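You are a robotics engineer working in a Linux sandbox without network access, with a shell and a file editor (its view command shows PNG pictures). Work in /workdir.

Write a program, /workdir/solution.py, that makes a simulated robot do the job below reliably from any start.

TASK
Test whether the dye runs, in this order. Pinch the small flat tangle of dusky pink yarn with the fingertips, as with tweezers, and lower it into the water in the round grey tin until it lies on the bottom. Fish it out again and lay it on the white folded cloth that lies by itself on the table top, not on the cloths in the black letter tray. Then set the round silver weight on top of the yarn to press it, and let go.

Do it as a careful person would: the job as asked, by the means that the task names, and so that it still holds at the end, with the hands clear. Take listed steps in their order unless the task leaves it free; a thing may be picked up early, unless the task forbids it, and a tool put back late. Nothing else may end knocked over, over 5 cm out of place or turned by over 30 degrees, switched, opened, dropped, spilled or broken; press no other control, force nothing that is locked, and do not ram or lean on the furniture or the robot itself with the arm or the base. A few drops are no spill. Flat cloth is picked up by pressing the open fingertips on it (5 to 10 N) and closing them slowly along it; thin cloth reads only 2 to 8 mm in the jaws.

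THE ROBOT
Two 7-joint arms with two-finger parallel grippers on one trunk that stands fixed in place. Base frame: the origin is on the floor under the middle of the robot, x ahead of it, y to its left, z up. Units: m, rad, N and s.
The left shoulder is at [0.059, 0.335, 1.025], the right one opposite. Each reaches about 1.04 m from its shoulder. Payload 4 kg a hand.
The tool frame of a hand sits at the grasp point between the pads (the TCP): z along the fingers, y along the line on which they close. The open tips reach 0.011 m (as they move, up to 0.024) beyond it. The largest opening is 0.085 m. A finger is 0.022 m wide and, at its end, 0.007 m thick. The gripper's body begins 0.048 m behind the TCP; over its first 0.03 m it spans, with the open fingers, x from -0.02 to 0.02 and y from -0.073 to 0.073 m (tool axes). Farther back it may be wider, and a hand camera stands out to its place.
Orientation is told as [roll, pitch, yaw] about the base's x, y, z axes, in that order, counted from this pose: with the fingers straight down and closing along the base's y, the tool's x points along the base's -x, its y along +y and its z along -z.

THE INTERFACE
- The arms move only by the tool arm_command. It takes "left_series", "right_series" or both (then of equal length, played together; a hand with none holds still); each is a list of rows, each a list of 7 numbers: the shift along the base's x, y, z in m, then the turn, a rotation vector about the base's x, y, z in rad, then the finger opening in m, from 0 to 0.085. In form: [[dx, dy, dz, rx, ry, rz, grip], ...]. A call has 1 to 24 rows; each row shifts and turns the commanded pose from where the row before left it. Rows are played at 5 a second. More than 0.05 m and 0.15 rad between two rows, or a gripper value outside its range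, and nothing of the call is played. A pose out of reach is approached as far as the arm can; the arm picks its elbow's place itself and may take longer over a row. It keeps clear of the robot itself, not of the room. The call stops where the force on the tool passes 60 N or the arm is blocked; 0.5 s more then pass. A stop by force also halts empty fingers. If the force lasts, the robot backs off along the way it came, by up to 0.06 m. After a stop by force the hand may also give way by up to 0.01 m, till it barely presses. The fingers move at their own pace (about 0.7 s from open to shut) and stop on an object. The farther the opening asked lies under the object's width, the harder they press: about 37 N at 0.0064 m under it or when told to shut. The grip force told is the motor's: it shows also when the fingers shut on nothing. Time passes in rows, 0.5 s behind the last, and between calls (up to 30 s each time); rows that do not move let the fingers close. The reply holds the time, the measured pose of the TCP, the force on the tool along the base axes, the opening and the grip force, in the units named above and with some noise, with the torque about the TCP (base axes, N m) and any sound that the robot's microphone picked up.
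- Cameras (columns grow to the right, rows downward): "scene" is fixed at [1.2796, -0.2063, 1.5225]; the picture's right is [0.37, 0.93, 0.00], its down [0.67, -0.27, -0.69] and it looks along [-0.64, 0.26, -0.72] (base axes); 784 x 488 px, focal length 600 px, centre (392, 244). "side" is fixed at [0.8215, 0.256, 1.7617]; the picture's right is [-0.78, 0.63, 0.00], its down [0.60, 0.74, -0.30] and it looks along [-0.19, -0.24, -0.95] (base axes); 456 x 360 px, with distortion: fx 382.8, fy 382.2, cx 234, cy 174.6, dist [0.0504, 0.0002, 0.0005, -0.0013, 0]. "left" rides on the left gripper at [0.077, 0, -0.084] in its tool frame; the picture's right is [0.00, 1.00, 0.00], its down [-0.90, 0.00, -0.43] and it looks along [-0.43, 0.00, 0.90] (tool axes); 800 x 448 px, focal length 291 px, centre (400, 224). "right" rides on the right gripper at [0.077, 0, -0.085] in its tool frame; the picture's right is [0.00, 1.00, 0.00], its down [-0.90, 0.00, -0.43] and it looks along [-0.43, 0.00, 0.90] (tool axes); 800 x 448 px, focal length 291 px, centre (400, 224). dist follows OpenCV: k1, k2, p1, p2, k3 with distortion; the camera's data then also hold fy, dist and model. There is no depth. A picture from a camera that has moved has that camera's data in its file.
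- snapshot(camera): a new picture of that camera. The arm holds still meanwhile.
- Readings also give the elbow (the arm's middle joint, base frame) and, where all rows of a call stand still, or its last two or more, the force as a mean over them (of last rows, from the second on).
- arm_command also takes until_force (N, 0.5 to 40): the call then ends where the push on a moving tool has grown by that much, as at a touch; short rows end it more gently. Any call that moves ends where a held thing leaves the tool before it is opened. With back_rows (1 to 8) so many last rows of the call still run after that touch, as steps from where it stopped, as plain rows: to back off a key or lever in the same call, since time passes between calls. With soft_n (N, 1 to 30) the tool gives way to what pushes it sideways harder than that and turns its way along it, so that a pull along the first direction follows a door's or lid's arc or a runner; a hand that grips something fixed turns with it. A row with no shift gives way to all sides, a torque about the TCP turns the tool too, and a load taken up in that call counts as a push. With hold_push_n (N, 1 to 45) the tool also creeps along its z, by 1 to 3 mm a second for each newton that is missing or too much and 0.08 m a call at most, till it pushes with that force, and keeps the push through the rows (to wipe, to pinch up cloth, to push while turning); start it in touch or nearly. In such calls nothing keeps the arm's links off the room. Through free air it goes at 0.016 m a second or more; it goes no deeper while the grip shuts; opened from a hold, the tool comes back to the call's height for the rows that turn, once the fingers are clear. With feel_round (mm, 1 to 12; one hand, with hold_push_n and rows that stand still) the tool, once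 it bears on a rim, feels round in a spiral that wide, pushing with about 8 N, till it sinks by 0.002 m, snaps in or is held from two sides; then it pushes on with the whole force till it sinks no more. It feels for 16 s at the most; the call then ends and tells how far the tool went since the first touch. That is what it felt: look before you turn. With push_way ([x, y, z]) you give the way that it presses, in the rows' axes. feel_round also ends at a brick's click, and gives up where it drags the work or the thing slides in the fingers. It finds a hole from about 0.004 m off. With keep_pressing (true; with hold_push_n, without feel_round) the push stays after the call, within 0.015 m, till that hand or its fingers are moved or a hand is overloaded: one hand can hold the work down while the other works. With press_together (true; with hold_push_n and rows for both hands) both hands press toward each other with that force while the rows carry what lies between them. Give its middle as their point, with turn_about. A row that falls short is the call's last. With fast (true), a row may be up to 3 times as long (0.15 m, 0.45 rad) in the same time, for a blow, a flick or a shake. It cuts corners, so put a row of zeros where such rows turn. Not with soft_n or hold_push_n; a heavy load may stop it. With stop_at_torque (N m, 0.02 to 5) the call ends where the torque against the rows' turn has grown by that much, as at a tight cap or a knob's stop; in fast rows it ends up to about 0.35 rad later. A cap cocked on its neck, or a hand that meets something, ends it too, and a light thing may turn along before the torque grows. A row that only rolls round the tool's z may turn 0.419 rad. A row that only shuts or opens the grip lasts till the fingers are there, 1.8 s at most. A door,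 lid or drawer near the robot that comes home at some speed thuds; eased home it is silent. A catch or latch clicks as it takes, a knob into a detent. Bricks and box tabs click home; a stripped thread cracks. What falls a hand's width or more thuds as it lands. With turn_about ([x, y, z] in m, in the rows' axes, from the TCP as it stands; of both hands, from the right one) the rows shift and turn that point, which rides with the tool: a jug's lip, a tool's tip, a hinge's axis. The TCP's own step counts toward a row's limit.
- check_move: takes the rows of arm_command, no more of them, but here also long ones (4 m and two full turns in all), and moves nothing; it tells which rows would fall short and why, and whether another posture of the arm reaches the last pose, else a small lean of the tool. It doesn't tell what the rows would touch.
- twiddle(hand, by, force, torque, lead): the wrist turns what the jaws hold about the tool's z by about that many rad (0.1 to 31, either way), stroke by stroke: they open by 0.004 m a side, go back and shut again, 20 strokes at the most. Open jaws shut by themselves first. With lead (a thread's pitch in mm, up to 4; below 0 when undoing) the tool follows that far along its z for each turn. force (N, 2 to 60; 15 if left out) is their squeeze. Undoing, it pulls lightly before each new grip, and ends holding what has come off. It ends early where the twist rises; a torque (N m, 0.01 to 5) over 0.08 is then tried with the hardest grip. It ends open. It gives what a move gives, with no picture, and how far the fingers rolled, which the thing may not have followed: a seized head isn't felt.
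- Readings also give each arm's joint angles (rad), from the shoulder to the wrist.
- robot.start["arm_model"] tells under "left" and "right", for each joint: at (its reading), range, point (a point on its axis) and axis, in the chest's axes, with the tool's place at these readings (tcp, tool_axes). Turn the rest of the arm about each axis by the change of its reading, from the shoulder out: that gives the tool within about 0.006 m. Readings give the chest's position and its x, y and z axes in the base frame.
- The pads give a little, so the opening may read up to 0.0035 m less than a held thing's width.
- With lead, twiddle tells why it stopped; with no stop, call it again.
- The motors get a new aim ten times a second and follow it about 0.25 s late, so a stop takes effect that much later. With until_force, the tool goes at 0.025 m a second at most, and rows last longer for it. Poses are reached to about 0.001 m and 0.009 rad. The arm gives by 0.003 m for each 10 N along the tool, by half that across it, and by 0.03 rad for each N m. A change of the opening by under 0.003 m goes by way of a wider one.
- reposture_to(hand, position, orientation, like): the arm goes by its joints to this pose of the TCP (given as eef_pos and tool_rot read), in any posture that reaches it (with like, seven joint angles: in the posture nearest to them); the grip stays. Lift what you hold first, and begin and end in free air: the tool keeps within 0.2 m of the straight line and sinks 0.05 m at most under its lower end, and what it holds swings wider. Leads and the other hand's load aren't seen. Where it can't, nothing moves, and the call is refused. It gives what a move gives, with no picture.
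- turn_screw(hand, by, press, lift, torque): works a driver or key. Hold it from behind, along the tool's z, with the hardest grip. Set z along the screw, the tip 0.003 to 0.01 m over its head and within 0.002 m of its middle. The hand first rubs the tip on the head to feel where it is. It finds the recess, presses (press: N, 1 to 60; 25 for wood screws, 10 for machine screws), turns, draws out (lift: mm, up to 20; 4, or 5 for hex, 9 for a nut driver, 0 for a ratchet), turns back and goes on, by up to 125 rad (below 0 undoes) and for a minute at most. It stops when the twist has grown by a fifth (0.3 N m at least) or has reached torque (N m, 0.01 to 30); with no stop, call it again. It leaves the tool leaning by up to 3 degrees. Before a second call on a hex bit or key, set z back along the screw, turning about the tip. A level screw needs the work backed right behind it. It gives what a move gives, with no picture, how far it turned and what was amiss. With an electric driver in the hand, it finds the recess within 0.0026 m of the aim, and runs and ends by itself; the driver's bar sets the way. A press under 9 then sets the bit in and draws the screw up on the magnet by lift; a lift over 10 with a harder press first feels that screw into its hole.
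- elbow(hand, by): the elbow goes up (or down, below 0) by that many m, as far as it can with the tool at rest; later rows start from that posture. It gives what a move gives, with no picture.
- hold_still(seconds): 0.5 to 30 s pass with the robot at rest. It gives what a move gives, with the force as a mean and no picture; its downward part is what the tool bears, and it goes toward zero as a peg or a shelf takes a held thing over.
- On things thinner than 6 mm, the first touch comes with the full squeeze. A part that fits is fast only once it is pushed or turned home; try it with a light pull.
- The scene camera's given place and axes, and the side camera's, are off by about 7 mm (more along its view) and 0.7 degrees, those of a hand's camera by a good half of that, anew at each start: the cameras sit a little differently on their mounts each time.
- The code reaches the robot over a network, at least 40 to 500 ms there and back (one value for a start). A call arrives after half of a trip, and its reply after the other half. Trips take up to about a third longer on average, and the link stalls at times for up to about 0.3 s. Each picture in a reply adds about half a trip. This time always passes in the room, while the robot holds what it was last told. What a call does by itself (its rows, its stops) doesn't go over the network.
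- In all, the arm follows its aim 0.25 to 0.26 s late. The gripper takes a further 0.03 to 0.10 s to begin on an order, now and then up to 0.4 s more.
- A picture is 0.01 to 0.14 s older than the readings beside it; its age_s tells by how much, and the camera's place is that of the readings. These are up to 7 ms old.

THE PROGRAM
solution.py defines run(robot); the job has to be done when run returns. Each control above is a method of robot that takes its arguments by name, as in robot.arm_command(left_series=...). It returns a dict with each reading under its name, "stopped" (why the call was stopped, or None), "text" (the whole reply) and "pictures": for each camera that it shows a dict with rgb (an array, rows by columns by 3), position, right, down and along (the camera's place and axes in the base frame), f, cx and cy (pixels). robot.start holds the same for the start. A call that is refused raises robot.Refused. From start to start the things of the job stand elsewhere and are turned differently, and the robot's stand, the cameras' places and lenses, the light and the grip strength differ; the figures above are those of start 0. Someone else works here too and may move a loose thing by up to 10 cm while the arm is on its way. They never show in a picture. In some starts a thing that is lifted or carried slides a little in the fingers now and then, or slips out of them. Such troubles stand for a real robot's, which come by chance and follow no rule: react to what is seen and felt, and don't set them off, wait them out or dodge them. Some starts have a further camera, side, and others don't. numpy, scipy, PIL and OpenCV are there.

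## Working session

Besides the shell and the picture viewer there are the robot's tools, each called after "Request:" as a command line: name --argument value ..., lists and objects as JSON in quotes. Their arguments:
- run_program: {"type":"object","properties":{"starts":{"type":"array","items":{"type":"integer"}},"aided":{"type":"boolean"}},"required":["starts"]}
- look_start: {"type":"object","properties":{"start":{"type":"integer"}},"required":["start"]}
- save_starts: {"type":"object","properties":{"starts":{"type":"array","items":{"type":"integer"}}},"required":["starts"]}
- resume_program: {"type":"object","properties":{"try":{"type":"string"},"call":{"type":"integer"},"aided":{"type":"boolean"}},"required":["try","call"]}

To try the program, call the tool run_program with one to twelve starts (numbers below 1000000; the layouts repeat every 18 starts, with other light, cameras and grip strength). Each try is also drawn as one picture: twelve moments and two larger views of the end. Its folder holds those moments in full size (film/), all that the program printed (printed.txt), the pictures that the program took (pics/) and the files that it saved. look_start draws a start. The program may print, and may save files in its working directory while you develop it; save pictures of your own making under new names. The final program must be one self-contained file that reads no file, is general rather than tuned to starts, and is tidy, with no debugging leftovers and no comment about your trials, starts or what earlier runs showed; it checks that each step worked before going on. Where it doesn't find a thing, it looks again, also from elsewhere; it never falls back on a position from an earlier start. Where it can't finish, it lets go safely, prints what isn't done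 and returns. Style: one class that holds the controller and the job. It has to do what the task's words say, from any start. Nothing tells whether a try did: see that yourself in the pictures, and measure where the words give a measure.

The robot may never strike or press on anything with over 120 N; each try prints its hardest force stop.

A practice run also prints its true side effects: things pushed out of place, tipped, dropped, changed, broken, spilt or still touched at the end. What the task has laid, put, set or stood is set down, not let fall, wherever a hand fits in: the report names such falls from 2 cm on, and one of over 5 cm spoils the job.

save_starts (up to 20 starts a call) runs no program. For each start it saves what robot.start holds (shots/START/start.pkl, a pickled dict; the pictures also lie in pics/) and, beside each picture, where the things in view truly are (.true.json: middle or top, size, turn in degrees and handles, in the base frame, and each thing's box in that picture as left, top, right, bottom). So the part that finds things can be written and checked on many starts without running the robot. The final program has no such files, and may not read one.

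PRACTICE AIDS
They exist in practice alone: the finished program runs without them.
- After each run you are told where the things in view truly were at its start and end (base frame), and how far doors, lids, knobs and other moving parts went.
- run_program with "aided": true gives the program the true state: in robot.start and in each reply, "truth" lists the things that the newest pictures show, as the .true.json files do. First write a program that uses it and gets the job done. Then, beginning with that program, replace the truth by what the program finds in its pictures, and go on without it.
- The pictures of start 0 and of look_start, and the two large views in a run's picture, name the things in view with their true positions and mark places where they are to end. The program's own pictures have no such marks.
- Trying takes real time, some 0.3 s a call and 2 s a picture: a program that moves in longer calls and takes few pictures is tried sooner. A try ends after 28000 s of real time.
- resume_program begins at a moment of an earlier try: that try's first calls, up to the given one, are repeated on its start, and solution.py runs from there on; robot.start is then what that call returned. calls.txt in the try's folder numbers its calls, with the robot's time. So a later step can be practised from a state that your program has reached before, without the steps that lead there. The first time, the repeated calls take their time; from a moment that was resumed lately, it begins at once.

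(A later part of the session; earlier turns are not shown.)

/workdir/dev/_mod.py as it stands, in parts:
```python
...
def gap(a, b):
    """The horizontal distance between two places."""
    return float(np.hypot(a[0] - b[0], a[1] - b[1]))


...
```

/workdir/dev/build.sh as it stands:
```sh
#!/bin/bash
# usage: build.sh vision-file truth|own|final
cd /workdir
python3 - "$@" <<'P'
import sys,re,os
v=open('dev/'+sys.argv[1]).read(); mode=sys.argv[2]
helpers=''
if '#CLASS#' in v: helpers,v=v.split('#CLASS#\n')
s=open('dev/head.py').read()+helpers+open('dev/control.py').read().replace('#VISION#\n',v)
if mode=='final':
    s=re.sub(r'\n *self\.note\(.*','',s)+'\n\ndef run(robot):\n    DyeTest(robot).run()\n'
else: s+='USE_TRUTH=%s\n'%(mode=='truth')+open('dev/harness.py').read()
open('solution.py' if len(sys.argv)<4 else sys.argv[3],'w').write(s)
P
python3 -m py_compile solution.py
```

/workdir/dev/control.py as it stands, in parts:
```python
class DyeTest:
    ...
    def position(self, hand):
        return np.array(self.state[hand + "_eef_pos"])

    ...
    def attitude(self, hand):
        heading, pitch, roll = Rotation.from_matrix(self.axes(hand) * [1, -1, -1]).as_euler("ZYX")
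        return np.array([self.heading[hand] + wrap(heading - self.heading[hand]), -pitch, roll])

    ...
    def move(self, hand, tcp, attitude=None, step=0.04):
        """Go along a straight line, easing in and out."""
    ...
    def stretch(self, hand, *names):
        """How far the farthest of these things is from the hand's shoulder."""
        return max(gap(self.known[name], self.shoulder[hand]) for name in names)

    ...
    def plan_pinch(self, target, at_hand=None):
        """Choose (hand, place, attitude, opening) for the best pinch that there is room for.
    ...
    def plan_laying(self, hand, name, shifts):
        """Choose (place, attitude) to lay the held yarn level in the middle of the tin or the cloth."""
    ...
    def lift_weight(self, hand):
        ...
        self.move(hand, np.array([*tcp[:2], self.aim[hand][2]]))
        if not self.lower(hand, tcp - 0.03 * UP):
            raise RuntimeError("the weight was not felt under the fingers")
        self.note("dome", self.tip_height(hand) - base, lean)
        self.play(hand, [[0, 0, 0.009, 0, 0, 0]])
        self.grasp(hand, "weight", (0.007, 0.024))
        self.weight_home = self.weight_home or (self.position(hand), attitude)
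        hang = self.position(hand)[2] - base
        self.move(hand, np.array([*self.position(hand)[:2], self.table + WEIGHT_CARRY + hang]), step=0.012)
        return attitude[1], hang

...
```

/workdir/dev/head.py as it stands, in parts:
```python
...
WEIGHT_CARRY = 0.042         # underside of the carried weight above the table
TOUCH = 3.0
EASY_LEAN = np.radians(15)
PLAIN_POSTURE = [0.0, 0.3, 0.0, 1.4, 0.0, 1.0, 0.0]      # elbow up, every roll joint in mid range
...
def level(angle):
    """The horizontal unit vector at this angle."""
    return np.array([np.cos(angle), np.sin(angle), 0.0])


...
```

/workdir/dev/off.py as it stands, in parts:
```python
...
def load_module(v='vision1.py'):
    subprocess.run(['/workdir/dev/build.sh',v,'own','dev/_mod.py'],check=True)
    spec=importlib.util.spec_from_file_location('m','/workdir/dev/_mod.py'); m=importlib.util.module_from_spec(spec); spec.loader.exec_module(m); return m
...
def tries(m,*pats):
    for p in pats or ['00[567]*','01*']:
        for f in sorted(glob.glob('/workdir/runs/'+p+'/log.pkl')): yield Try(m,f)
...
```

View /workdir/runs/025_start217/film.png

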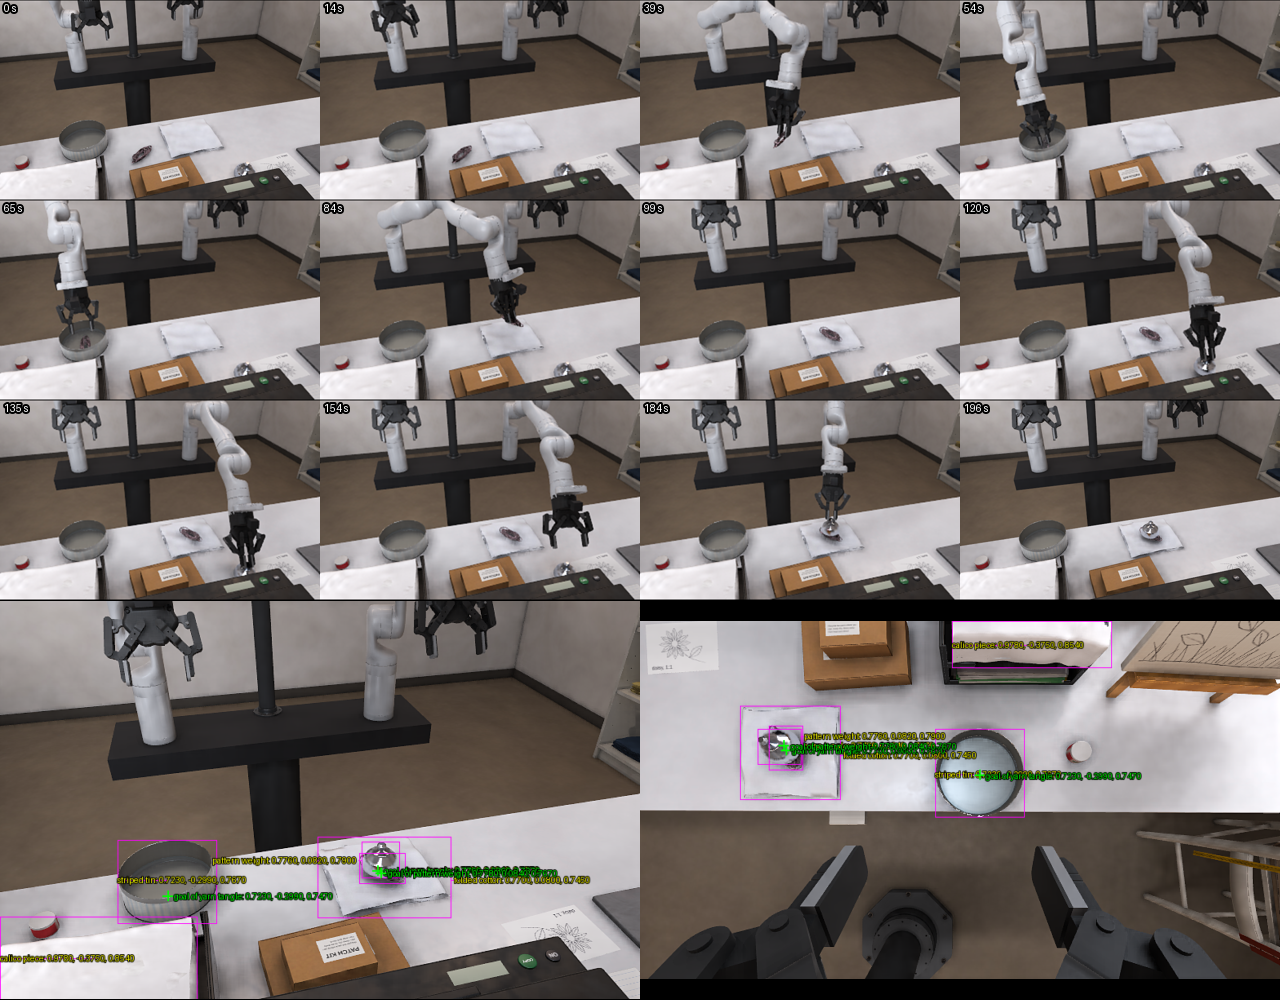

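```bash
cd /workdir && ls runs/025_start217 runs/025_start217/pics | head -50; cut -c1-220 runs/025_start217/calls.txt | sed -n '38,90p'
```

```text
runs/025_start217:
calls.txt
film
film.png
pics
printed.txt
solution.py

runs/025_start217/pics:
000_left.json
000_left.png
000_right.json
000_right.png
000_scene.json
000_scene.png
000_side.json
000_side.png
004_left.json
004_left.png
008_right.json
008_right.png
009_left.json
009_left.png
010_right.json
010_right.png
013_right.json
013_right.png
018_right.json
018_right.png
024_right.json
024_right.png
034_right.json
034_right.png
036_right.json
036_right.png
040_right.json
040_right.png
048_right.json
048_right.png
056_right.json
056_right.png
060_left.json
060_left.png
082_left.json
082_left.png
083_right.json
083_right.png
086_left.json
086_left.png
099_left.json
38 83.9 s arm_command
39 88.5 s arm_command
40 90.0 s arm_command
41 92.0 s arm_command
42 94.0 s arm_command
43 94.4 s snapshot
44 98.7 s arm_command
45 102.7 s arm_command
46 103.1 s snapshot
47 105.7 s arm_command
48 110.4 s arm_command
49 111.6 s arm_command
50 113.1 s arm_command
51 114.4 s hold_still
52 117.4 s arm_command
53 119.5 s arm_command
54 122.4 s arm_command
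55 126.4 s arm_command
56 129.8 s arm_command
57 131.6 s arm_command
58 135.1 s arm_command
59 136.5 s arm_command
60 139.5 s arm_command
61 143.5 s arm_command
62 143.9 s snapshot
63 144.4 s snapshot
64 154.1 s arm_command
65 154.6 s snapshot
66 156.7 s arm_command
67 161.4 s arm_command
68 163.4 s arm_command
69 164.8 s arm_command
70 166.1 s hold_still
71 168.5 s arm_command
72 171.4 s arm_command
73 174.3 s arm_command
74 178.2 s arm_command
75 180.2 s arm_command
76 180.7 s snapshot
77 183.8 s arm_command
78 185.9 s arm_command
79 187.1 s arm_command
80 189.1 s arm_command
81 191.2 s arm_command
82 191.7 s snapshot
83 195.2 s arm_command
84 195.5 s snapshot
85 196.0 s snapshot
```

```bash
cd /workdir && cp solution.py dev/final_025.py && dev/build.sh vision1.py own
```

```text
(no output)
```

Request:
run_program --starts '[217]' --aided true

```text
start 217: the program ran to its end; ended at 215 s after 94 calls; force stops 0; side effects: none; picture: runs/026_start217/film.png
truly, at the start (base frame, m): yarn tangle middle [0.823, -0.11, 0.746], turned -140.0 degrees; striped tin middle [0.723, -0.299, 0.767], turned -168.0 degrees; folded cotton middle [0.77, 0.08, 0.745], turned -90.0 degrees; pattern weight middle [0.986, 0.192, 0.766], turned -83.0 degrees
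truly, at the end (base frame, m): yarn tangle middle [0.778, 0.085, 0.757], turned -59.0 degrees; striped tin middle [0.723, -0.299, 0.767], turned -168.0 degrees; folded cotton middle [0.77, 0.08, 0.745], turned -90.0 degrees; pattern weight middle [0.776, 0.083, 0.79], turned -96.0 degrees; calico piece middle [0.978, -0.375, 0.854], its own corners [[0.911, -0.25, 0.816], [0.91, -0.487, 0.806], [1.069, -0.494, 0.856], [1.076, -0.259, 0.86]], 78% lying open
truly, parts that move: copy key slides from 0 (shut) to 2 (open) mm: -0 at the start, -0 to -0 on the way, -0 at the end; copier power key slides from 0 (shut) to 2 (open) mm: -0 at the start, -0 to -0 on the way, -0 at the end; copier lid turns from 0 (shut) to 80 (open) degrees: -0 at the start, -0 to -0 on the way, -0 at the end
Setback: the weight slipped out of the fingers
Setback: the left hand did not reach its pose
Done: the dipped yarn lies on the cloth under the weight.
```

```bash
cd /workdir && cp dev/final_025.py solution.py; grep -n "NOTE dome" -B6 -A16 runs/026_start217/trace.txt | cut -c1-230
```

```text
69-r t99.5 n15  [0.6324, -0.2604, 1.1083] F[0.8, -0.7, -0.6] w0.0853 g0 q[-0.1,0.3,-0.3,1.4,0.2,1.0,-0.3] e1.42  
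70-l t103.4 n15  [0.9775, 0.1937, 0.8556] F[-0.9, 0.1, -0.5] w0.0853 g0 q[0.1,1.3,-0.0,0.6,-0.0,0.5,0.0] e1.16  
71-NOTE pic 12 left yarn [0.778, 0.085, 0.757] y-59.0 t0 weight [0.986, 0.192, 0.766] y-83.0 t0
72-NOTE det weight 2.06 err [ 1.8 -1.1] 
73-l t106.3 n5  [0.9782, 0.1921, 0.8561] F[-0.1, -0.2, -0.1] w0.0445 g0 q[0.1,1.3,-0.0,0.6,-0.0,0.5,0.0] e1.15  
74-l t111.0 n23 3.0 [0.9796, 0.1927, 0.7901] F[0.4, 1.0, -0.5] w0.0446 g0 q[0.1,1.4,-0.0,0.6,-0.0,0.4,0.0] e1.11 stopped in row 19 (left hand): touch 
75:NOTE dome 0.0273 0.8029
76-l t112.1 n1  [0.9789, 0.1921, 0.799] F[-0.5, -0.7, -0.1] w0.0446 g0 q[0.1,1.3,-0.0,0.6,-0.0,0.4,0.0] e1.12  
77-l t113.5 n1  [0.9794, 0.1924, 0.8002] F[0.8, -0.4, 0.3] w0.0160 g35 q[0.1,1.3,-0.0,0.6,-0.0,0.4,0.0] e1.12  
78-l t117.5 n8  [0.9816, 0.1918, 0.8485] F[0.2, 0.7, -1.6] w0.0160 g34 q[0.1,1.3,-0.0,0.6,-0.0,0.5,0.0] e1.15  
79-l t119.2 n5  [0.9792, 0.1922, 0.8395] F[0.8, 0.2, -0.2] w0.0000 g28 q[0.1,1.3,-0.0,0.6,-0.0,0.4,0.0] e1.15 stopped in row 4 (left hand): the held thing left the tool 
80-PRINT Setback: the weight slipped out of the fingers
81-l t123.2 n16  [0.6306, 0.2592, 1.1079] F[0.0, 0.8, 0.5] w0.0852 g0 q[0.2,0.3,0.1,1.4,0.0,1.0,-0.2] e1.43  
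82-NOTE pic 13 left yarn [0.778, 0.085, 0.757] y-59.0 t0 weight [1.002, 0.19, 0.766] y-84.0 t0
83-NOTE pic 14 right yarn [0.778, 0.085, 0.757] y-59.0 t0 weight [1.002, 0.19, 0.766] y-84.0 t0
84-NOTE det tin 1.25 err [1.8 0.2] 
85-NOTE det weight 1.66 err [-2.   3.3] 
86-NOTE size 0.0918 0.0373
87-NOTE size 0.0964 0.0412
88-NOTE det yarn 2.26 err [-0.6 -2.2] -4.0
89-NOTE det cloth 1.71 err [ 3.8 -2. ] 3.0
90-l t131.4 n16  [0.9864, 0.1943, 0.8543] F[0.2, -0.6, -0.6] w0.0852 g0 q[0.1,1.3,-0.0,0.6,0.0,0.4,0.0] e1.15  
91-NOTE pic 15 left yarn [0.778, 0.085, 0.757] y-59.0 t0 weight [1.002, 0.19, 0.766] y-84.0 t0
92-NOTE det weight 1.60 err [ 1.9 -1.2] 
93-l t133.9 n5  [0.9949, 0.19, 0.8547] F[0.5, 0.6, 0.4] w0.0445 g0 q[0.1,1.3,-0.0,0.5,0.0,0.5,0.0] e1.13  
94-l t138.5 n23 3.0 [0.9946, 0.1897, 0.7907] F[0.0, 1.0, 0.0] w0.0447 g0 q[0.1,1.4,-0.0,0.5,0.0,0.4,0.0] e1.09 stopped in row 19 (left hand): touch 
95:NOTE dome 0.0283 0.8378
96-l t139.8 n1  [0.9943, 0.189, 0.7992] F[0.7, -0.4, 1.3] w0.0447 g0 q[0.1,1.4,-0.0,0.5,0.0,0.4,0.0] e1.10  
97-l t141.4 n1  [0.9948, 0.1891, 0.8002] F[0.2, 0.3, 0.4] w0.0160 g34 q[0.1,1.4,-0.0,0.5,0.0,0.4,0.0] e1.10  
98-l t145.7 n8  [0.9887, 0.1891, 0.8038] F[-0.6, 0.9, -2.2] w0.0160 g35 q[0.1,1.4,-0.0,0.5,0.0,0.5,0.0] e1.10 stopped in row 8 (left hand): the arm was blocked 
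99-l t148.8 n8  [0.9869, 0.1903, 0.8096] F[-0.1, 0.5, -3.3] w0.0160 g35 q[0.1,1.4,-0.0,0.5,0.0,0.4,0.0] e1.11 stopped in row 8 (left hand): the arm was blocked 
100-l t151.7 n7  [0.9871, 0.1904, 0.8182] F[0.3, 0.1, -3.1] w0.0160 g34 q[0.1,1.3,-0.0,0.5,0.0,0.4,0.0] e1.12 stopped in row 7 (left hand): the arm was blocked 
101-PRINT Setback: the left hand did not reach its pose
102-l t155.1 n13  [0.7856, 0.1901, 0.8394] F[0.4, 0.2, -2.8] w0.0160 g35 q[0.2,0.9,-0.0,1.6,0.0,-0.2,-0.0] e1.30  
103-l t159.1 n12  [0.979, 0.1921, 0.8395] F[0.0, -0.2, -2.8] w0.0160 g35 q[0.1,1.3,-0.0,0.6,0.0,0.4,0.0] e1.15  
104-l t162.6 n21 3.0 [0.9775, 0.192, 0.8005] F[-0.4, -0.3, -1.2] w0.0160 g35 q[0.1,1.3,-0.0,0.6,0.0,0.4,0.0] e1.13 stopped in row 12 (left hand): touch 
105-l t164.8 n1  [0.9775, 0.1919, 0.7991] F[-0.3, 0.5, 1.2] w0.0401 g0 q[0.1,1.3,-0.0,0.6,0.0,0.4,0.0] e1.12  
106-l t166.8 n6  [0.9775, 0.1929, 0.8388] F[0.3, 0.5, 0.0] w0.0401 g0 q[0.1,1.3,-0.0,0.6,0.0,0.4,0.0] e1.15  
107-l t170.8 n16  [0.6284, 0.2602, 1.1082] F[0.7, 0.1, 0.5] w0.0848 g0 q[0.2,0.3,0.1,1.4,0.1,1.0,-0.2] e1.43  
108-NOTE pic 16 left yarn [0.778, 0.085, 0.757] y-59.0 t0 weight [0.983, 0.191, 0.766] y-84.0 t0
109-NOTE pic 17 right yarn [0.778, 0.085, 0.757] y-59.0 t0 weight [0.983, 0.191, 0.766] y-84.0 t0
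110-NOTE det tin 1.23 err [1.9 0.3] 
111-NOTE det weight 1.89 err [0.8 2.1] 
--
115-NOTE det cloth 1.72 err [2.1 1. ] 3.0
116-l t179.5 n15  [0.9692, 0.1946, 0.8531] F[0.8, -0.6, -0.4] w0.0848 g0 q[0.1,1.2,-0.0,0.6,0.0,0.5,-0.0] e1.16  
117-NOTE pic 18 left yarn [0.778, 0.085, 0.757] y-59.0 t0 weight [0.983, 0.191, 0.766] y-84.0 t0
118-NOTE det weight 1.87 err [ 2.5 -1.2] 
119-l t182.0 n5  [0.9737, 0.1913, 0.854] F[0.6, 0.3, 0.1] w0.0439 g0 q[0.1,1.3,-0.0,0.5,0.0,0.5,-0.0] e1.15  
120-l t186.7 n23 3.0 [0.9749, 0.1918, 0.7906] F[0.4, 0.8, 1.4] w0.0439 g1 q[0.1,1.4,-0.0,0.6,0.0,0.5,-0.0] e1.12 stopped in row 19 (left hand): touch 
121:NOTE dome 0.0274 0.7679
122-l t187.8 n1  [0.9735, 0.1919, 0.799] F[-0.3, 0.9, -1.4] w0.0439 g0 q[0.1,1.3,-0.0,0.6,0.0,0.5,-0.0] e1.12  
123-l t189.5 n1  [0.9739, 0.192, 0.8005] F[0.1, 0.2, 1.6] w0.0160 g35 q[0.1,1.3,-0.0,0.6,0.0,0.4,-0.0] e1.12  
124-l t193.4 n8  [0.9725, 0.1918, 0.8426] F[0.1, 0.5, -3.2] w0.0160 g35 q[0.1,1.3,-0.0,0.6,0.0,0.5,-0.0] e1.15  
125-l t196.7 n12  [0.7856, 0.1924, 0.8429] F[0.3, -0.1, -3.4] w0.0160 g35 q[0.2,0.9,-0.0,1.6,0.0,-0.1,-0.0] e1.30  
126-l t198.8 n6  [0.7666, 0.1759, 0.8419] F[0.3, 0.1, -2.3] w0.0160 g35 q[0.1,0.8,-0.2,1.6,0.1,-0.1,0.1] e1.31  
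127-NOTE pic 19 left yarn [0.778, 0.085, 0.757] y-59.0 t0 weight [0.776, 0.175, 0.803] y-95.0 t5
128-NOTE size 0.0982 0.0375
129-NOTE det yarn 2.16 err [ 0.9 -2.4] -3.0
130-l t202.0 n9  [0.7679, 0.0856, 0.842] F[0.8, -0.4, -2.7] w0.0160 g35 q[0.3,0.9,-0.0,1.6,0.0,-0.1,0.0] e1.30  
131-l t204.0 n14 4.0 [0.7686, 0.0856, 0.8308] F[-1.4, 0.1, -1.1] w0.0160 g35 q[0.3,0.9,-0.0,1.6,0.0,-0.1,0.0] e1.29 stopped in row 6 (left hand): touch 
132-NOTE set 0.0303
133-l t205.5 n1  [0.768, 0.0854, 0.8312] F[-0.3, 0.7, -0.5] w0.0401 g0 q[0.3,0.9,-0.0,1.6,0.0,-0.1,0.0] e1.29  
134-l t207.5 n6  [0.7684, 0.0863, 0.8539] F[0.0, 0.3, -0.1] w0.0401 g0 q[0.3,0.8,-0.0,1.5,0.0,-0.0,0.0] e1.30  
135-l t209.5 n6  [0.7381, 0.0963, 0.8892] F[-0.4, -0.1, -0.1] w0.0848 g0 q[0.3,0.7,-0.0,1.7,0.0,-0.0,0.0] e1.34  
136-NOTE pic 20 left yarn [0.778, 0.085, 0.757] y-59.0 t0 weight [0.776, 0.083, 0.79] y-96.0 t0
137-NOTE det weight 2.10 err [ 3.1 -1.8] 
```

```bash
cd /workdir && grep -H "blocked" runs/*/trace.txt | sed 's/runs.//; s/.trace.txt//' | cut -c1-175; echo; for f in runs/*/trace.txt; do awk -v f=$f '/NOTE dome/{lean=$4; n=0; on=1; next} on&&/^[lr] t/{n++; if(n>=3&&n<=4&&lean>0.6) print f, lean, $3,$4,$5,$6, $11,$12,$13; if(n>4) on=0}' $f; done | sed 's/runs.//; s/.trace.txt//' | cut -c1-120 | tail -60
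```

```text
005_start1:l t115.1 n8  [0.9694, 0.1944, 0.8163] F[-0.8, 0.6, -2.4] w0.0159 g38 q[ 0.5  0.6 -0.1] stopped in row 8 (left hand): the arm was blocked; the commanded pose is now 
005_start1:PRINT Setback: the left hand was stopped: stopped in row 8 (left hand): the arm was blocked; the commanded pose is now the measured one
014_start55:l t108.1 n8  [0.9724, 0.1918, 0.816] F[0.1, -0.3, -3.6] w0.0160 g34 q[0.2,1.3,0.2,0.5,-0.2,0.5,0.1] e1.13 stopped in row 8 (left hand): the arm was blocked 
024_start55:l t271.2 n8  [0.9705, 0.1929, 0.8158] F[-1.0, 0.4, -4.1] w0.0160 g35 q[0.2,1.3,0.2,0.5,-0.2,0.5,0.1] e1.13 stopped in row 8 (left hand): the arm was blocked 
026_start217:l t145.7 n8  [0.9887, 0.1891, 0.8038] F[-0.6, 0.9, -2.2] w0.0160 g35 q[0.1,1.4,-0.0,0.5,0.0,0.5,0.0] e1.10 stopped in row 8 (left hand): the arm was blocked 
026_start217:l t148.8 n8  [0.9869, 0.1903, 0.8096] F[-0.1, 0.5, -3.3] w0.0160 g35 q[0.1,1.4,-0.0,0.5,0.0,0.4,0.0] e1.11 stopped in row 8 (left hand): the arm was blocked 
026_start217:l t151.7 n7  [0.9871, 0.1904, 0.8182] F[0.3, 0.1, -3.1] w0.0160 g34 q[0.1,1.3,-0.0,0.5,0.0,0.4,0.0] e1.12 stopped in row 7 (left hand): the arm was blocked 

005_start1 0.733 n8 [0.9694, 0.1944, 0.8163] g38 q[ 0.5
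005_start1 0.733 n15 3.0 [0.9691, 0.1938, w0.0159 g38 q[
005_start1 0.733 n8 [0.9706, 0.1924, 0.8451] g38 q[ 0.5
005_start1 0.733 n11 [0.8023, 0.192, 0.8414] g38 q[ 1.5
006_start19 0.7679 n8 [0.9763, 0.1955, 0.8441] g44 q[ 0.6
006_start19 0.7679 n11 [0.8037, 0.1968, 0.8448] g34 q[ 1.5
010_start37 0.7679 n8 [0.9776, 0.191, 0.8434] g40 q[0.2,1.3,0.1,0.5,-0.2,0.5,0.1] e1.14
010_start37 0.7679 n11 [0.8055, 0.19, 0.844] g41 q[0.2,0.9,-0.0,1.5,-0.2,-0.0,0.2] e1.29
014_start55 0.7679 n8 [0.9724, 0.1918, 0.816] g34 q[0.2,1.3,0.2,0.5,-0.2,0.5,0.1] e1.13
014_start55 0.7679 n7 [0.9779, 0.1914, 0.8444] g35 q[0.2,1.3,0.2,0.5,-0.2,0.5,0.1] e1.14
024_start55 0.7679 n8 [0.9705, 0.1929, 0.8158] g35 q[0.2,1.3,0.2,0.5,-0.2,0.5,0.1] e1.13
024_start55 0.7679 n7 [0.9787, 0.1919, 0.8429] g19 q[0.2,1.3,0.2,0.5,-0.2,0.5,0.1] e1.14
024_start55 0.7679 n8 [0.9764, 0.1929, 0.8479] g35 q[0.2,1.3,0.1,0.5,-0.2,0.5,0.1] e1.15
024_start55 0.7679 n5 [0.9726, 0.1947, 0.8361] g35 q[0.2,1.3,0.1,0.6,-0.2,0.5,0.1] e1.15
026_start217 0.8029 n8 [0.9816, 0.1918, 0.8485] g34 q[0.1,1.3,-0.0,0.6,-0.0,0.5,0.0] e1.15
026_start217 0.8029 n5 [0.9792, 0.1922, 0.8395] g28 q[0.1,1.3,-0.0,0.6,-0.0,0.4,0.0] e1.15
026_start217 0.8378 n8 [0.9887, 0.1891, 0.8038] g35 q[0.1,1.4,-0.0,0.5,0.0,0.5,0.0] e1.10
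026_start217 0.8378 n8 [0.9869, 0.1903, 0.8096] g35 q[0.1,1.4,-0.0,0.5,0.0,0.4,0.0] e1.11
026_start217 0.7679 n8 [0.9725, 0.1918, 0.8426] g35 q[0.1,1.3,-0.0,0.6,0.0,0.5,-0.0] e1.15
026_start217 0.7679 n12 [0.7856, 0.1924, 0.8429] g35 q[0.2,0.9,-0.0,1.6,0.0,-0.1,-0.0] e1.30
```

```bash
cd /workdir && python3 - <<'P'
def edit(f,a,b):
    s=open(f).read(); assert s.count(a)==1,(s.count(a),a); open(f,'w').write(s.replace(a,b))
edit('dev/control.py','''        self.move(hand, np.array([*self.position(hand)[:2], self.table + WEIGHT_CARRY + hang]), step=0.012)
''','''        lifted = np.array([*self.position(hand)[:2], self.table + WEIGHT_CARRY + hang])
        inward = max(self.stretch(hand, "weight") - LOADED_REACH, 0.0) * level(attitude[0])
        self.move(hand, lifted - inward, step=0.012)
''')
edit('dev/head.py','''TOUCH = 3.0
''','''LOADED_REACH = 0.88          # a weight that stands farther from the shoulder is drawn in as it is lifted
TOUCH = 3.0
''')
P
dev/build.sh vision1.py own
```

```text
(no output)
```

Request:
run_program --starts '[217,55,1,73,91]' --aided true

```text
start 217: the program ran to its end; ended at 177 s after 80 calls; force stops 0; side effects: none; picture: runs/027_start217/film.png
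truly, at the start (base frame, m): yarn tangle middle [0.823, -0.11, 0.746], turned -140.0 degrees; striped tin middle [0.723, -0.299, 0.767], turned -168.0 degrees; folded cotton middle [0.77, 0.08, 0.745], turned -90.0 degrees; pattern weight middle [0.986, 0.192, 0.766], turned -83.0 degrees
truly, at the end (base frame, m): yarn tangle middle [0.777, 0.085, 0.757], turned -57.0 degrees; striped tin middle [0.723, -0.299, 0.767], turned -169.0 degrees; folded cotton middle [0.77, 0.08, 0.745], turned -90.0 degrees; pattern weight middle [0.774, 0.083, 0.79], turned -93.0 degrees; calico piece middle [0.978, -0.375, 0.854], its own corners [[0.911, -0.25, 0.816], [0.91, -0.487, 0.806], [1.069, -0.494, 0.856], [1.076, -0.259, 0.86]], 78% lying open
truly, parts that move: copy key slides from 0 (shut) to 2 (open) mm: -0 at the start, -0 to -0 on the way, -0 at the end; copier power key slides from 0 (shut) to 2 (open) mm: -0 at the start, -0 to -0 on the way, -0 at the end; copier lid turns from 0 (shut) to 80 (open) degrees: -0 at the start, -0 to -0 on the way, -0 at the end
Setback: the left hand has no way to the tin
Done: the dipped yarn lies on the cloth under the weight.

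start 55: the program ran to its end; ended at 129 s after 64 calls; force stops 0; side effects: none; picture: runs/027_start55/film.png
truly, at the start (base frame, m): yarn tangle middle [0.823, -0.11, 0.746], turned -140.0 degrees; striped tin middle [0.723, -0.299, 0.767], turned -169.0 degrees; folded cotton middle [0.77, 0.08, 0.745], turned -90.0 degrees; pattern weight middle [0.986, 0.192, 0.766], turned -83.0 degrees; pin pot middle [0.77, -0.5, 0.752], turned -90.0 degrees
truly, at the end (base frame, m): yarn tangle middle [0.776, 0.085, 0.757], turned -57.0 degrees; striped tin middle [0.723, -0.299, 0.767], turned -169.0 degrees; folded cotton middle [0.77, 0.08, 0.745], turned -90.0 degrees; pattern weight middle [0.773, 0.085, 0.79], turned -96.0 degrees; calico piece middle [0.978, -0.376, 0.854], its own corners [[0.911, -0.25, 0.816], [0.91, -0.488, 0.806], [1.069, -0.494, 0.856], [1.076, -0.26, 0.86]], 78% lying open
truly, parts that move: copy key slides from 0 (shut) to 2 (open) mm: -0 at the start, -0 to -0 on the way, -0 at the end; copier power key slides from 0 (shut) to 2 (open) mm: -0 at the start, -0 to -0 on the way, -0 at the end; copier lid turns from 0 (shut) to 80 (open) degrees: -0 at the start, -0 to -0 on the way, -0 at the end
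Done: the dipped yarn lies on the cloth under the weight.

start 1: the program ran to its end; ended at 174 s after 76 calls; force stops 0; side effects: none; picture: runs/027_start1/film.png
truly, at the start (base frame, m): yarn tangle middle [0.823, -0.11, 0.746], turned -140.0 degrees; striped tin middle [0.723, -0.299, 0.767], turned -169.0 degrees; folded cotton middle [0.77, 0.08, 0.745], turned -90.0 degrees; pattern weight middle [0.986, 0.192, 0.766], turned -83.0 degrees
truly, at the end (base frame, m): yarn tangle middle [0.776, 0.086, 0.757], turned -58.0 degrees; striped tin middle [0.723, -0.299, 0.767], turned -169.0 degrees; folded cotton middle [0.77, 0.08, 0.745], turned -90.0 degrees; pattern weight middle [0.774, 0.088, 0.79], turned -96.0 degrees; calico piece middle [0.978, -0.376, 0.854], its own corners [[0.911, -0.25, 0.816], [0.91, -0.488, 0.806], [1.069, -0.494, 0.856], [1.076, -0.26, 0.86]], 78% lying open
truly, parts that move: copy key slides from 0 (shut) to 2 (open) mm: -0 at the start, -0 to -0 on the way, -0 at the end; copier power key slides from 0 (shut) to 2 (open) mm: -0 at the start, -0 to -0 on the way, -0 at the end; copier lid turns from 0 (shut) to 80 (open) degrees: -0 at the start, -0 to -0 on the way, -0 at the end
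Setback: the fingers closed to 0.2 mm, not on the yarn
Done: the dipped yarn lies on the cloth under the weight.

start 73: the program ran to its end; ended at 187 s after 91 calls; force stops 0; side effects: none; picture: runs/027_start73/film.png
truly, at the start (base frame, m): yarn tangle middle [0.823, -0.11, 0.746], turned -140.0 degrees; striped tin middle [0.723, -0.299, 0.767], turned -169.0 degrees; folded cotton middle [0.77, 0.08, 0.745], turned -90.0 degrees; pattern weight middle [0.986, 0.192, 0.766], turned -83.0 degrees
truly, at the end (base frame, m): yarn tangle middle [0.776, 0.084, 0.757], turned -59.0 degrees; striped tin middle [0.723, -0.299, 0.767], turned -169.0 degrees; folded cotton middle [0.77, 0.08, 0.745], turned -90.0 degrees; pattern weight middle [0.775, 0.082, 0.79], turned -96.0 degrees; calico piece middle [0.978, -0.376, 0.854], its own corners [[0.911, -0.25, 0.816], [0.91, -0.488, 0.806], [1.069, -0.494, 0.856], [1.076, -0.26, 0.86]], 78% lying open
truly, parts that move: copy key slides from 0 (shut) to 2 (open) mm: -0 at the start, -0 to -0 on the way, -0 at the end; copier power key slides from 0 (shut) to 2 (open) mm: -0 at the start, -0 to -0 on the way, -0 at the end; copier lid turns from 0 (shut) to 80 (open) degrees: -0 at the start, -0 to -0 on the way, -0 at the end
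Setback: the left hand has no way to the tin
Setback: the weight slipped out of the fingers
Done: the dipped yarn lies on the cloth under the weight.

start 91: the program ran to its end; ended at 135 s after 64 calls; force stops 0; side effects: none; picture: runs/027_start91/film.png
truly, at the start (base frame, m): yarn tangle middle [0.823, -0.11, 0.746], turned -140.0 degrees; striped tin middle [0.723, -0.299, 0.767], turned -169.0 degrees; folded cotton middle [0.77, 0.08, 0.745], turned -90.0 degrees; pattern weight middle [0.986, 0.192, 0.766], turned -83.0 degrees
truly, at the end (base frame, m): yarn tangle middle [0.776, 0.085, 0.757], turned -58.0 degrees; striped tin middle [0.723, -0.299, 0.767], turned -169.0 degrees; folded cotton middle [0.77, 0.08, 0.745], turned -90.0 degrees; pattern weight middle [0.774, 0.083, 0.79], turned -94.0 degrees; calico piece middle [0.978, -0.376, 0.854], its own corners [[0.911, -0.25, 0.816], [0.91, -0.488, 0.806], [1.069, -0.494, 0.856], [1.076, -0.26, 0.86]], 78% lying open
truly, parts that move: copy key slides from 0 (shut) to 2 (open) mm: -0 at the start, -0 to -0 on the way, -0 at the end; copier power key slides from 0 (shut) to 2 (open) mm: -0 at the start, -0 to -0 on the way, -0 at the end; copier lid turns from 0 (shut) to 80 (open) degrees: -0 at the start, -0 to -0 on the way, -0 at the end
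Done: the dipped yarn lies on the cloth under the weight.
```

```bash
cd /workdir && dev/build.sh vision1.py final; python3 dev/rep.py 027 | cut -c1-400; for f in runs/027*/trace.txt; do echo $f; grep -A5 "NOTE dome" $f | cut -c1-150 | grep -v "n1  "; done
```

```text
027_start1 t172.3 j2min 0.3 j1max 0.4 j3max 0.7 elb 1.11 yarn:0.00|Setback: the fingers closed to 0.2 mm, not on the yarn|bottom 0.0021 0.0 0.751 t1|set 0.0243|covers 0.0006 -0.0001 367 0
027_start217 t175.7 j2min 0.3 j1max 0.6 j3max 0.4 elb 1.11 Setback: the left hand has no way to the tin|bottom 0.0009 0.0 0.751 t0|set 0.024|covers 0.0014 0.0008 325 0
027_start55 t127.8 j2min 0.3 j1max 0.6 j3max 0.6 elb 1.11 bottom 0.0006 0.0 0.751 t2|set 0.0284|covers 0.0011 0.0003 449 0|!weight 2.02 err [ 4.  21.1] 
027_start73 t186.0 j2min 0.3 j1max 0.6 j3max 0.6 elb 1.11 Setback: the left hand has no way to the tin|bottom 0.0015 0.0 0.751 t0|Setback: the weight slipped out of the fingers|set 0.0239|covers 0.0007 0.002 480 0|!weight 2.24 err [ 6.5 18.8] 
027_start91 t134.2 j2min 0.3 j1max 0.5 j3max 0.5 elb 1.11 bottom 0.0027 0.0 0.751 t4|tin:1.05|set 0.0238|covers 0.0009 0.0017 380 0
runs/027_start1/trace.txt
NOTE dome 0.0273 0.7679
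l t151.8 n11  [0.9212, 0.2018, 0.8416] F[0.8, -0.5, -3.0] w0.0160 g38 q[0.1,1.1,-0.0,1.0,-0.0,0.3,0.0] e1.21  
l t154.7 n10  [0.7846, 0.2019, 0.8431] F[0.9, 0.2, -2.8] w0.0160 g38 q[0.2,0.8,-0.0,1.6,0.0,-0.1,0.0] e1.30  
l t156.8 n6  [0.7643, 0.1763, 0.8421] F[0.1, 0.0, -4.0] w0.0160 g38 q[0.0,0.8,-0.2,1.6,0.1,-0.1,0.1] e1.30  
runs/027_start217/trace.txt
NOTE dome 0.0293 0.7679
l t156.1 n11  [0.9202, 0.1987, 0.8444] F[-0.2, 1.0, -3.6] w0.0163 g35 q[0.2,1.1,0.0,1.0,-0.1,0.3,0.1] e1.21  
l t158.9 n10  [0.7885, 0.1967, 0.8451] F[0.0, -0.6, -3.6] w0.0163 g34 q[0.2,0.9,-0.0,1.6,-0.1,-0.1,0.1] e1.30  
l t160.9 n6  [0.7675, 0.1756, 0.8449] F[-0.8, 0.2, -3.5] w0.0163 g35 q[0.0,0.8,-0.2,1.6,0.1,-0.1,0.2] e1.31  
runs/027_start55/trace.txt
NOTE dome 0.0276 0.7679
l t110.0 n10  [0.9209, 0.2007, 0.8419] F[-0.3, 0.6, -3.4] w0.0162 g35 q[0.2,1.1,0.1,1.0,-0.2,0.3,0.2] e1.21  
l t112.7 n10  [0.7859, 0.1995, 0.8422] F[-0.3, 0.3, -3.1] w0.0162 g35 q[0.1,0.9,-0.1,1.6,-0.2,-0.1,0.2] e1.30  
l t114.6 n6  [0.7662, 0.1782, 0.8421] F[0.6, 0.3, -2.9] w0.0162 g35 q[0.0,0.9,-0.2,1.6,-0.0,-0.1,0.3] e1.30  
runs/027_start73/trace.txt
NOTE dome 0.0282 0.7679
l t144.6 n11  [0.9202, 0.2004, 0.8435] F[-0.3, 0.1, -0.1] w0.0000 g28 q[0.2,1.1,0.0,1.0,-0.1,0.3,0.1] e1.21 stopped in row 11 (left hand): the held th
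PRINT Setback: the weight slipped out of the fingers
l t148.1 n14  [0.6307, 0.2593, 1.1089] F[0.2, 0.5, 0.0] w0.0850 g0 q[0.3,0.3,0.2,1.4,-0.0,1.0,-0.1] e1.43  
--
NOTE dome 0.0272 0.6283
l t167.9 n8  [0.9235, 0.1977, 0.8434] F[-0.1, -0.8, -2.5] w0.0159 g35 q[0.2,1.2,0.1,0.7,-0.1,0.6,0.1] e1.19  
l t170.6 n10  [0.7861, 0.1958, 0.8441] F[0.6, 0.3, -3.7] w0.0159 g35 q[0.2,0.9,0.0,1.4,-0.1,0.2,0.1] e1.30  
l t172.4 n6  [0.7677, 0.1734, 0.8439] F[0.5, 0.6, -3.0] w0.0159 g35 q[0.1,0.8,-0.2,1.5,-0.1,0.2,0.2] e1.30  
runs/027_start91/trace.txt
NOTE dome 0.0285 0.7679
l t115.2 n11  [0.9166, 0.2018, 0.8429] F[-0.2, -0.5, -3.2] w0.0160 g39 q[0.1,1.1,-0.0,1.0,0.1,0.3,-0.1] e1.22  
l t117.9 n10  [0.7826, 0.2014, 0.8427] F[-0.4, -0.2, -2.8] w0.0160 g39 q[0.2,0.8,-0.0,1.6,0.1,-0.1,-0.1] e1.30  
l t119.9 n6  [0.7627, 0.1777, 0.8418] F[0.0, 0.4, -2.4] w0.0160 g39 q[0.0,0.8,-0.2,1.7,0.2,-0.1,0.0] e1.31  
```

```bash
cd /workdir && grep -n "no way" -B26 -A3 runs/027_start217/trace.txt | cut -c1-150; grep -c "no way to the tin" runs/*/trace.txt runs/*/printed.txt | grep -v ":0"; sed -n 1,30p dev/t20.py
```

```text
6-r t13.9 n24  [0.6117, -0.2527, 1.1022] F[0.2, -0.1, -0.5] w0.0853 g0 q[-0.2,0.3,-0.4,1.4,-0.0,1.1,0.3] e1.42  
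7-r t16.0 n6  [0.6311, -0.2594, 1.111] F[1.5, 0.0, -0.9] w0.0853 g0 q[0.0,0.3,-0.2,1.4,0.2,1.0,-0.3] e1.43  
8-NOTE pic 1 right yarn [0.823, -0.11, 0.746] y-140.0 t0 weight [0.986, 0.192, 0.766] y-83.0 t0
9-NOTE contrast 0.3014
10-NOTE contrast 0.3239
11-NOTE pic 2 left yarn [0.823, -0.11, 0.746] y-140.0 t0 weight [0.986, 0.192, 0.766] y-83.0 t0
12-NOTE pic 3 right yarn [0.823, -0.11, 0.746] y-140.0 t0 weight [0.986, 0.192, 0.766] y-83.0 t0
13-NOTE det tin 1.23 err [2.2 0.1] 
14-NOTE det weight 2.00 err [ 4.3 -0.1] 
15-NOTE size 0.0993 0.0359
16-NOTE size 0.0946 0.0404
17-NOTE det yarn 2.11 err [-0.2  0.6] -3.0
18-NOTE det cloth 1.72 err [ 3.2 -1.7] 3.0
19-l t26.8 n17  [0.8167, -0.1008, 0.8392] F[0.9, -0.4, -0.2] w0.0853 g0 q[0.3,1.3,-0.3,0.5,0.0,0.8,0.6] e1.15  
20-NOTE pic 4 left yarn [0.823, -0.11, 0.746] y-140.0 t0 weight [0.986, 0.192, 0.766] y-83.0 t0
21-NOTE det tin 0.85 err [ 0.2 -1.3] 
22-NOTE size 0.1004 0.0369
23-NOTE det yarn 2.01 err [-1.  -0.2] -1.0
24-l t29.4 n5  [0.8155, -0.1024, 0.838] F[0.1, -0.6, 0.4] w0.0545 g0 q[0.3,1.3,-0.3,0.5,0.0,0.8,0.5] e1.15  
25-l t34.5 n24 3.0 [0.8162, -0.1022, 0.7626] F[0.2, 0.3, 0.5] w0.0545 g0 q[0.3,1.4,-0.3,0.6,0.0,0.7,0.6] e1.11 stopped in row 21 (left hand): touch 
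26-l t35.5 n1  [0.8163, -0.1021, 0.7658] F[0.1, 0.8, -0.6] w0.0545 g0 q[0.3,1.4,-0.3,0.6,0.0,0.7,0.6] e1.11  
27-NOTE pic 5 left yarn [0.823, -0.11, 0.746] y-140.0 t0 weight [0.986, 0.192, 0.766] y-83.0 t0
28-NOTE size 0.1017 0.0375
29-NOTE det yarn 2.04 err [-0.5 -0.4] -2.0
30-l t37.5 n1  [0.8165, -0.1018, 0.7659] F[0.6, 0.5, -0.3] w0.0210 g35 q[0.3,1.4,-0.3,0.6,0.0,0.7,0.6] e1.11  
31-l t40.9 n6  [0.8153, -0.1025, 0.8405] F[-0.3, 0.4, -1.3] w0.0210 g35 q[0.3,1.3,-0.3,0.5,0.0,0.8,0.5] e1.15  
32:PRINT Setback: the left hand has no way to the tin
33-l t43.4 n8  [0.737, -0.1346, 0.8401] F[0.0, 0.7, -0.5] w0.0210 g34 q[0.6,1.0,-0.0,1.0,0.0,0.5,-0.0] e1.24  
34-l t48.6 n22 3.0 [0.737, -0.1348, 0.7661] F[-0.6, -0.3, 1.0] w0.0210 g35 q[0.6,1.1,-0.0,1.0,0.0,0.3,-0.0] e1.20 stopped in row 22 (left hand): touch
35-NOTE drag aside 0.021 [0.6245 0.     0.    ] 0.0007
runs/016_start58/trace.txt:2
runs/027_start217/trace.txt:1
runs/027_start73/trace.txt:1
runs/027_start217/printed.txt:1
runs/027_start73/printed.txt:1
from off import *
m=load_module()
t=next(tries(m,'016_start58')); j=t.job; j.table=.74
for tin,cloth in(((.762,-.267),(.784,.108)),((.683,-.382),(.689,.046)),((.663,-.269),(.693,.222)),((.724,-.332),(.741,.145))):
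  j.known=dict(tin=np.array([*tin,0]),cloth=np.array([*cloth,1.6]))
  for r,angs in((.087,range(30,151,30)),(.096,range(30,151,30)),(.102,range(30,151,30))):
    out=[]
    for a in np.radians(angs):
        j.known['yarn']=np.array([*(tin+r*m.level(a)[:2]),a+np.pi/2])
        try:
            h,p,at,o=j.plan_pinch('cloth'); out.append('%s a%.0f s%.0f l%.0f r%.0f'%(h[0],1000*m.gap(p,j.known['yarn']),np.degrees(m.wrap(at[0]-j.known["yarn"][2],np.pi)),*np.degrees(at[1:])) if o else 'drag')
        except RuntimeError: out.append('NONE')
    print(tin,r,'|'.join(out))
```

```bash
cd /workdir && cat dev/off.py | head -50; cat > dev/t21.py <<'P'
from off import *
import glob,json,time,collections
m=load_module()
t=next(tries(m,'027_start217')); j=t.job; j.table=.74
L=[]
for s in range(18):
    f=glob.glob('/workdir/shots/%d/**/*scene*.true.json'%s,recursive=True)[0]
    d=json.load(open(f)); d=d if isinstance(d,list) else d.get('things') or d.get('truth') or list(d.values())[0]
    k={}
    for x in d:
        n={'yarn tangle':'yarn','striped tin':'tin','folded cotton':'cloth','pattern weight':'weight'}.get(x['name'])
        if n: k[n]=np.array([*x['centre'][:2],np.radians(x['yaw']+(90 if n=='yarn' else 0))])
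    L.append(k)
rng=np.random.default_rng(0); tot=collections.Counter()
for s,k in enumerate(L):
    c=collections.Counter()
    for i in range(16):
        j.known={n:v.copy() for n,v in k.items()}
        if i>=4:
            j.known['yarn'][:2]+=rng.uniform(.02,.1)*m.level(rng.uniform(0,6.3))[:2]
            if m.gap(j.known['yarn'],j.known['tin'])<.135: continue
        j.known['yarn']+=rng.normal(0,1,3)*[.003,.003,.05]
        try: h,p,at,o=j.plan_pinch('tin')
        except RuntimeError: c['noplan']+=1; continue
        j.pinch=(*at[1:],(j.known['yarn'][:2]-p)@m.level(at[0])[:2])
        try:
            p2,a2=j.plan_laying(h,'tin',(0,-0.01,0.01,-0.018,0.018)); sl=abs(a2[1]-at[1])
            c[h[0]+('' if sl<.1 else '-slant')]+=1
        except RuntimeError: c[h[0]+'-noway']+=1
    print(s,dict(c)); tot+=c
print(tot)
P
cd dev && time python3 t21.py
```

```text
"""Offline access to logged tries."""
import pickle,glob,sys,os,subprocess,importlib.util,numpy as np,cv2
from scipy.spatial.transform import Rotation
def load_module(v='vision1.py'):
    subprocess.run(['/workdir/dev/build.sh',v,'own','dev/_mod.py'],check=True)
    spec=importlib.util.spec_from_file_location('m','/workdir/dev/_mod.py'); m=importlib.util.module_from_spec(spec); spec.loader.exec_module(m); return m
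class Fake:
    def __init__(s,start): s.start=dict(start)
class Try:
    def __init__(s,m,path):
        s.m=m; s.name=path.split('/')[-2]; s.d=pickle.load(open(path,'rb')); s.job=m.DyeTest(Fake(s.d['start'])); s.job.note=lambda *a:s.notes.append(a); s.notes=[]
        for h in m.HANDS:
            s.job.state=dict(s.d['start']); s.job.held=None
            first=s.job.prepare(h,s.d['start']['pictures'][h])
            q=[p for p in s.d['pics'] if p['camera']==h][0]
            s.job.calibrate(h,[s.pic(q['id']),first])
    def pic(s,i):
        q=dict(s.d['pics'][i]); h=q['camera']; q['rgb']=cv2.imdecode(q.pop('png'),1); j=s.job
        if h in s.m.HANDS:
            q['position']=q['position']-np.column_stack([q['right'],q['down'],q['along']])@q['mount']
            j.state=dict(j.state); j.state[h+'_eef_pos']=q['tcp']; j.state[h+'_tool_rot']=Rotation.from_matrix(q['axes']*[-1,1,-1]).as_euler('xyz'); j.state[h+'_width']=q['opening']; j.held=q['held']
        return j.prepare(h,q)
def tries(m,*pats):
    for p in pats or ['00[567]*','01*']:
        for f in sorted(glob.glob('/workdir/runs/'+p+'/log.pkl')): yield Try(m,f)
def u8(im,g=220): return np.clip(im*g,0,255).astype(np.uint8)
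def sheet(ims,cols,path='/workdir/view/m.png'):
    H=max(i.shape[0] for i in ims); W=max(i.shape[1] for i in ims)
    ims=[np.pad(i if i.ndim==3 else np.dstack([i]*3),((0,H-i.shape[0]+2),(0,W-i.shape[1]+2),(0,0))) for i in ims]
    while len(ims)%cols: ims.append(np.zeros_like(ims[0]))
    cv2.imwrite(path,np.vstack([np.hstack(ims[i:i+cols]) for i in range(0,len(ims),cols)])[...,::-1])
0 {'r': 13}
1 {'r': 8, 'r-slant': 4, 'l-noway': 4}
2 {'r': 13, 'l-noway': 2}
3 {'r': 15, 'l-noway': 1}
4 {'r': 13}
5 {'r': 14}
6 {'r': 12, 'r-slant': 1}
7 {'r': 16}
8 {'r': 8, 'l-noway': 4}
9 {'r': 16}
10 {'r': 16}
11 {'r': 8, 'l': 4}
12 {'r': 15, 'l-noway': 1}
13 {'r': 16}
14 {'r': 14}
15 {'r': 16}
16 {'r': 10, 'l-noway': 5, 'l': 1}
17 {'r': 16}
Counter({'r': 239, 'l-noway': 17, 'r-slant': 5, 'l': 5})
real	0m8.865s
user	0m8.963s
sys	0m0.076s
```

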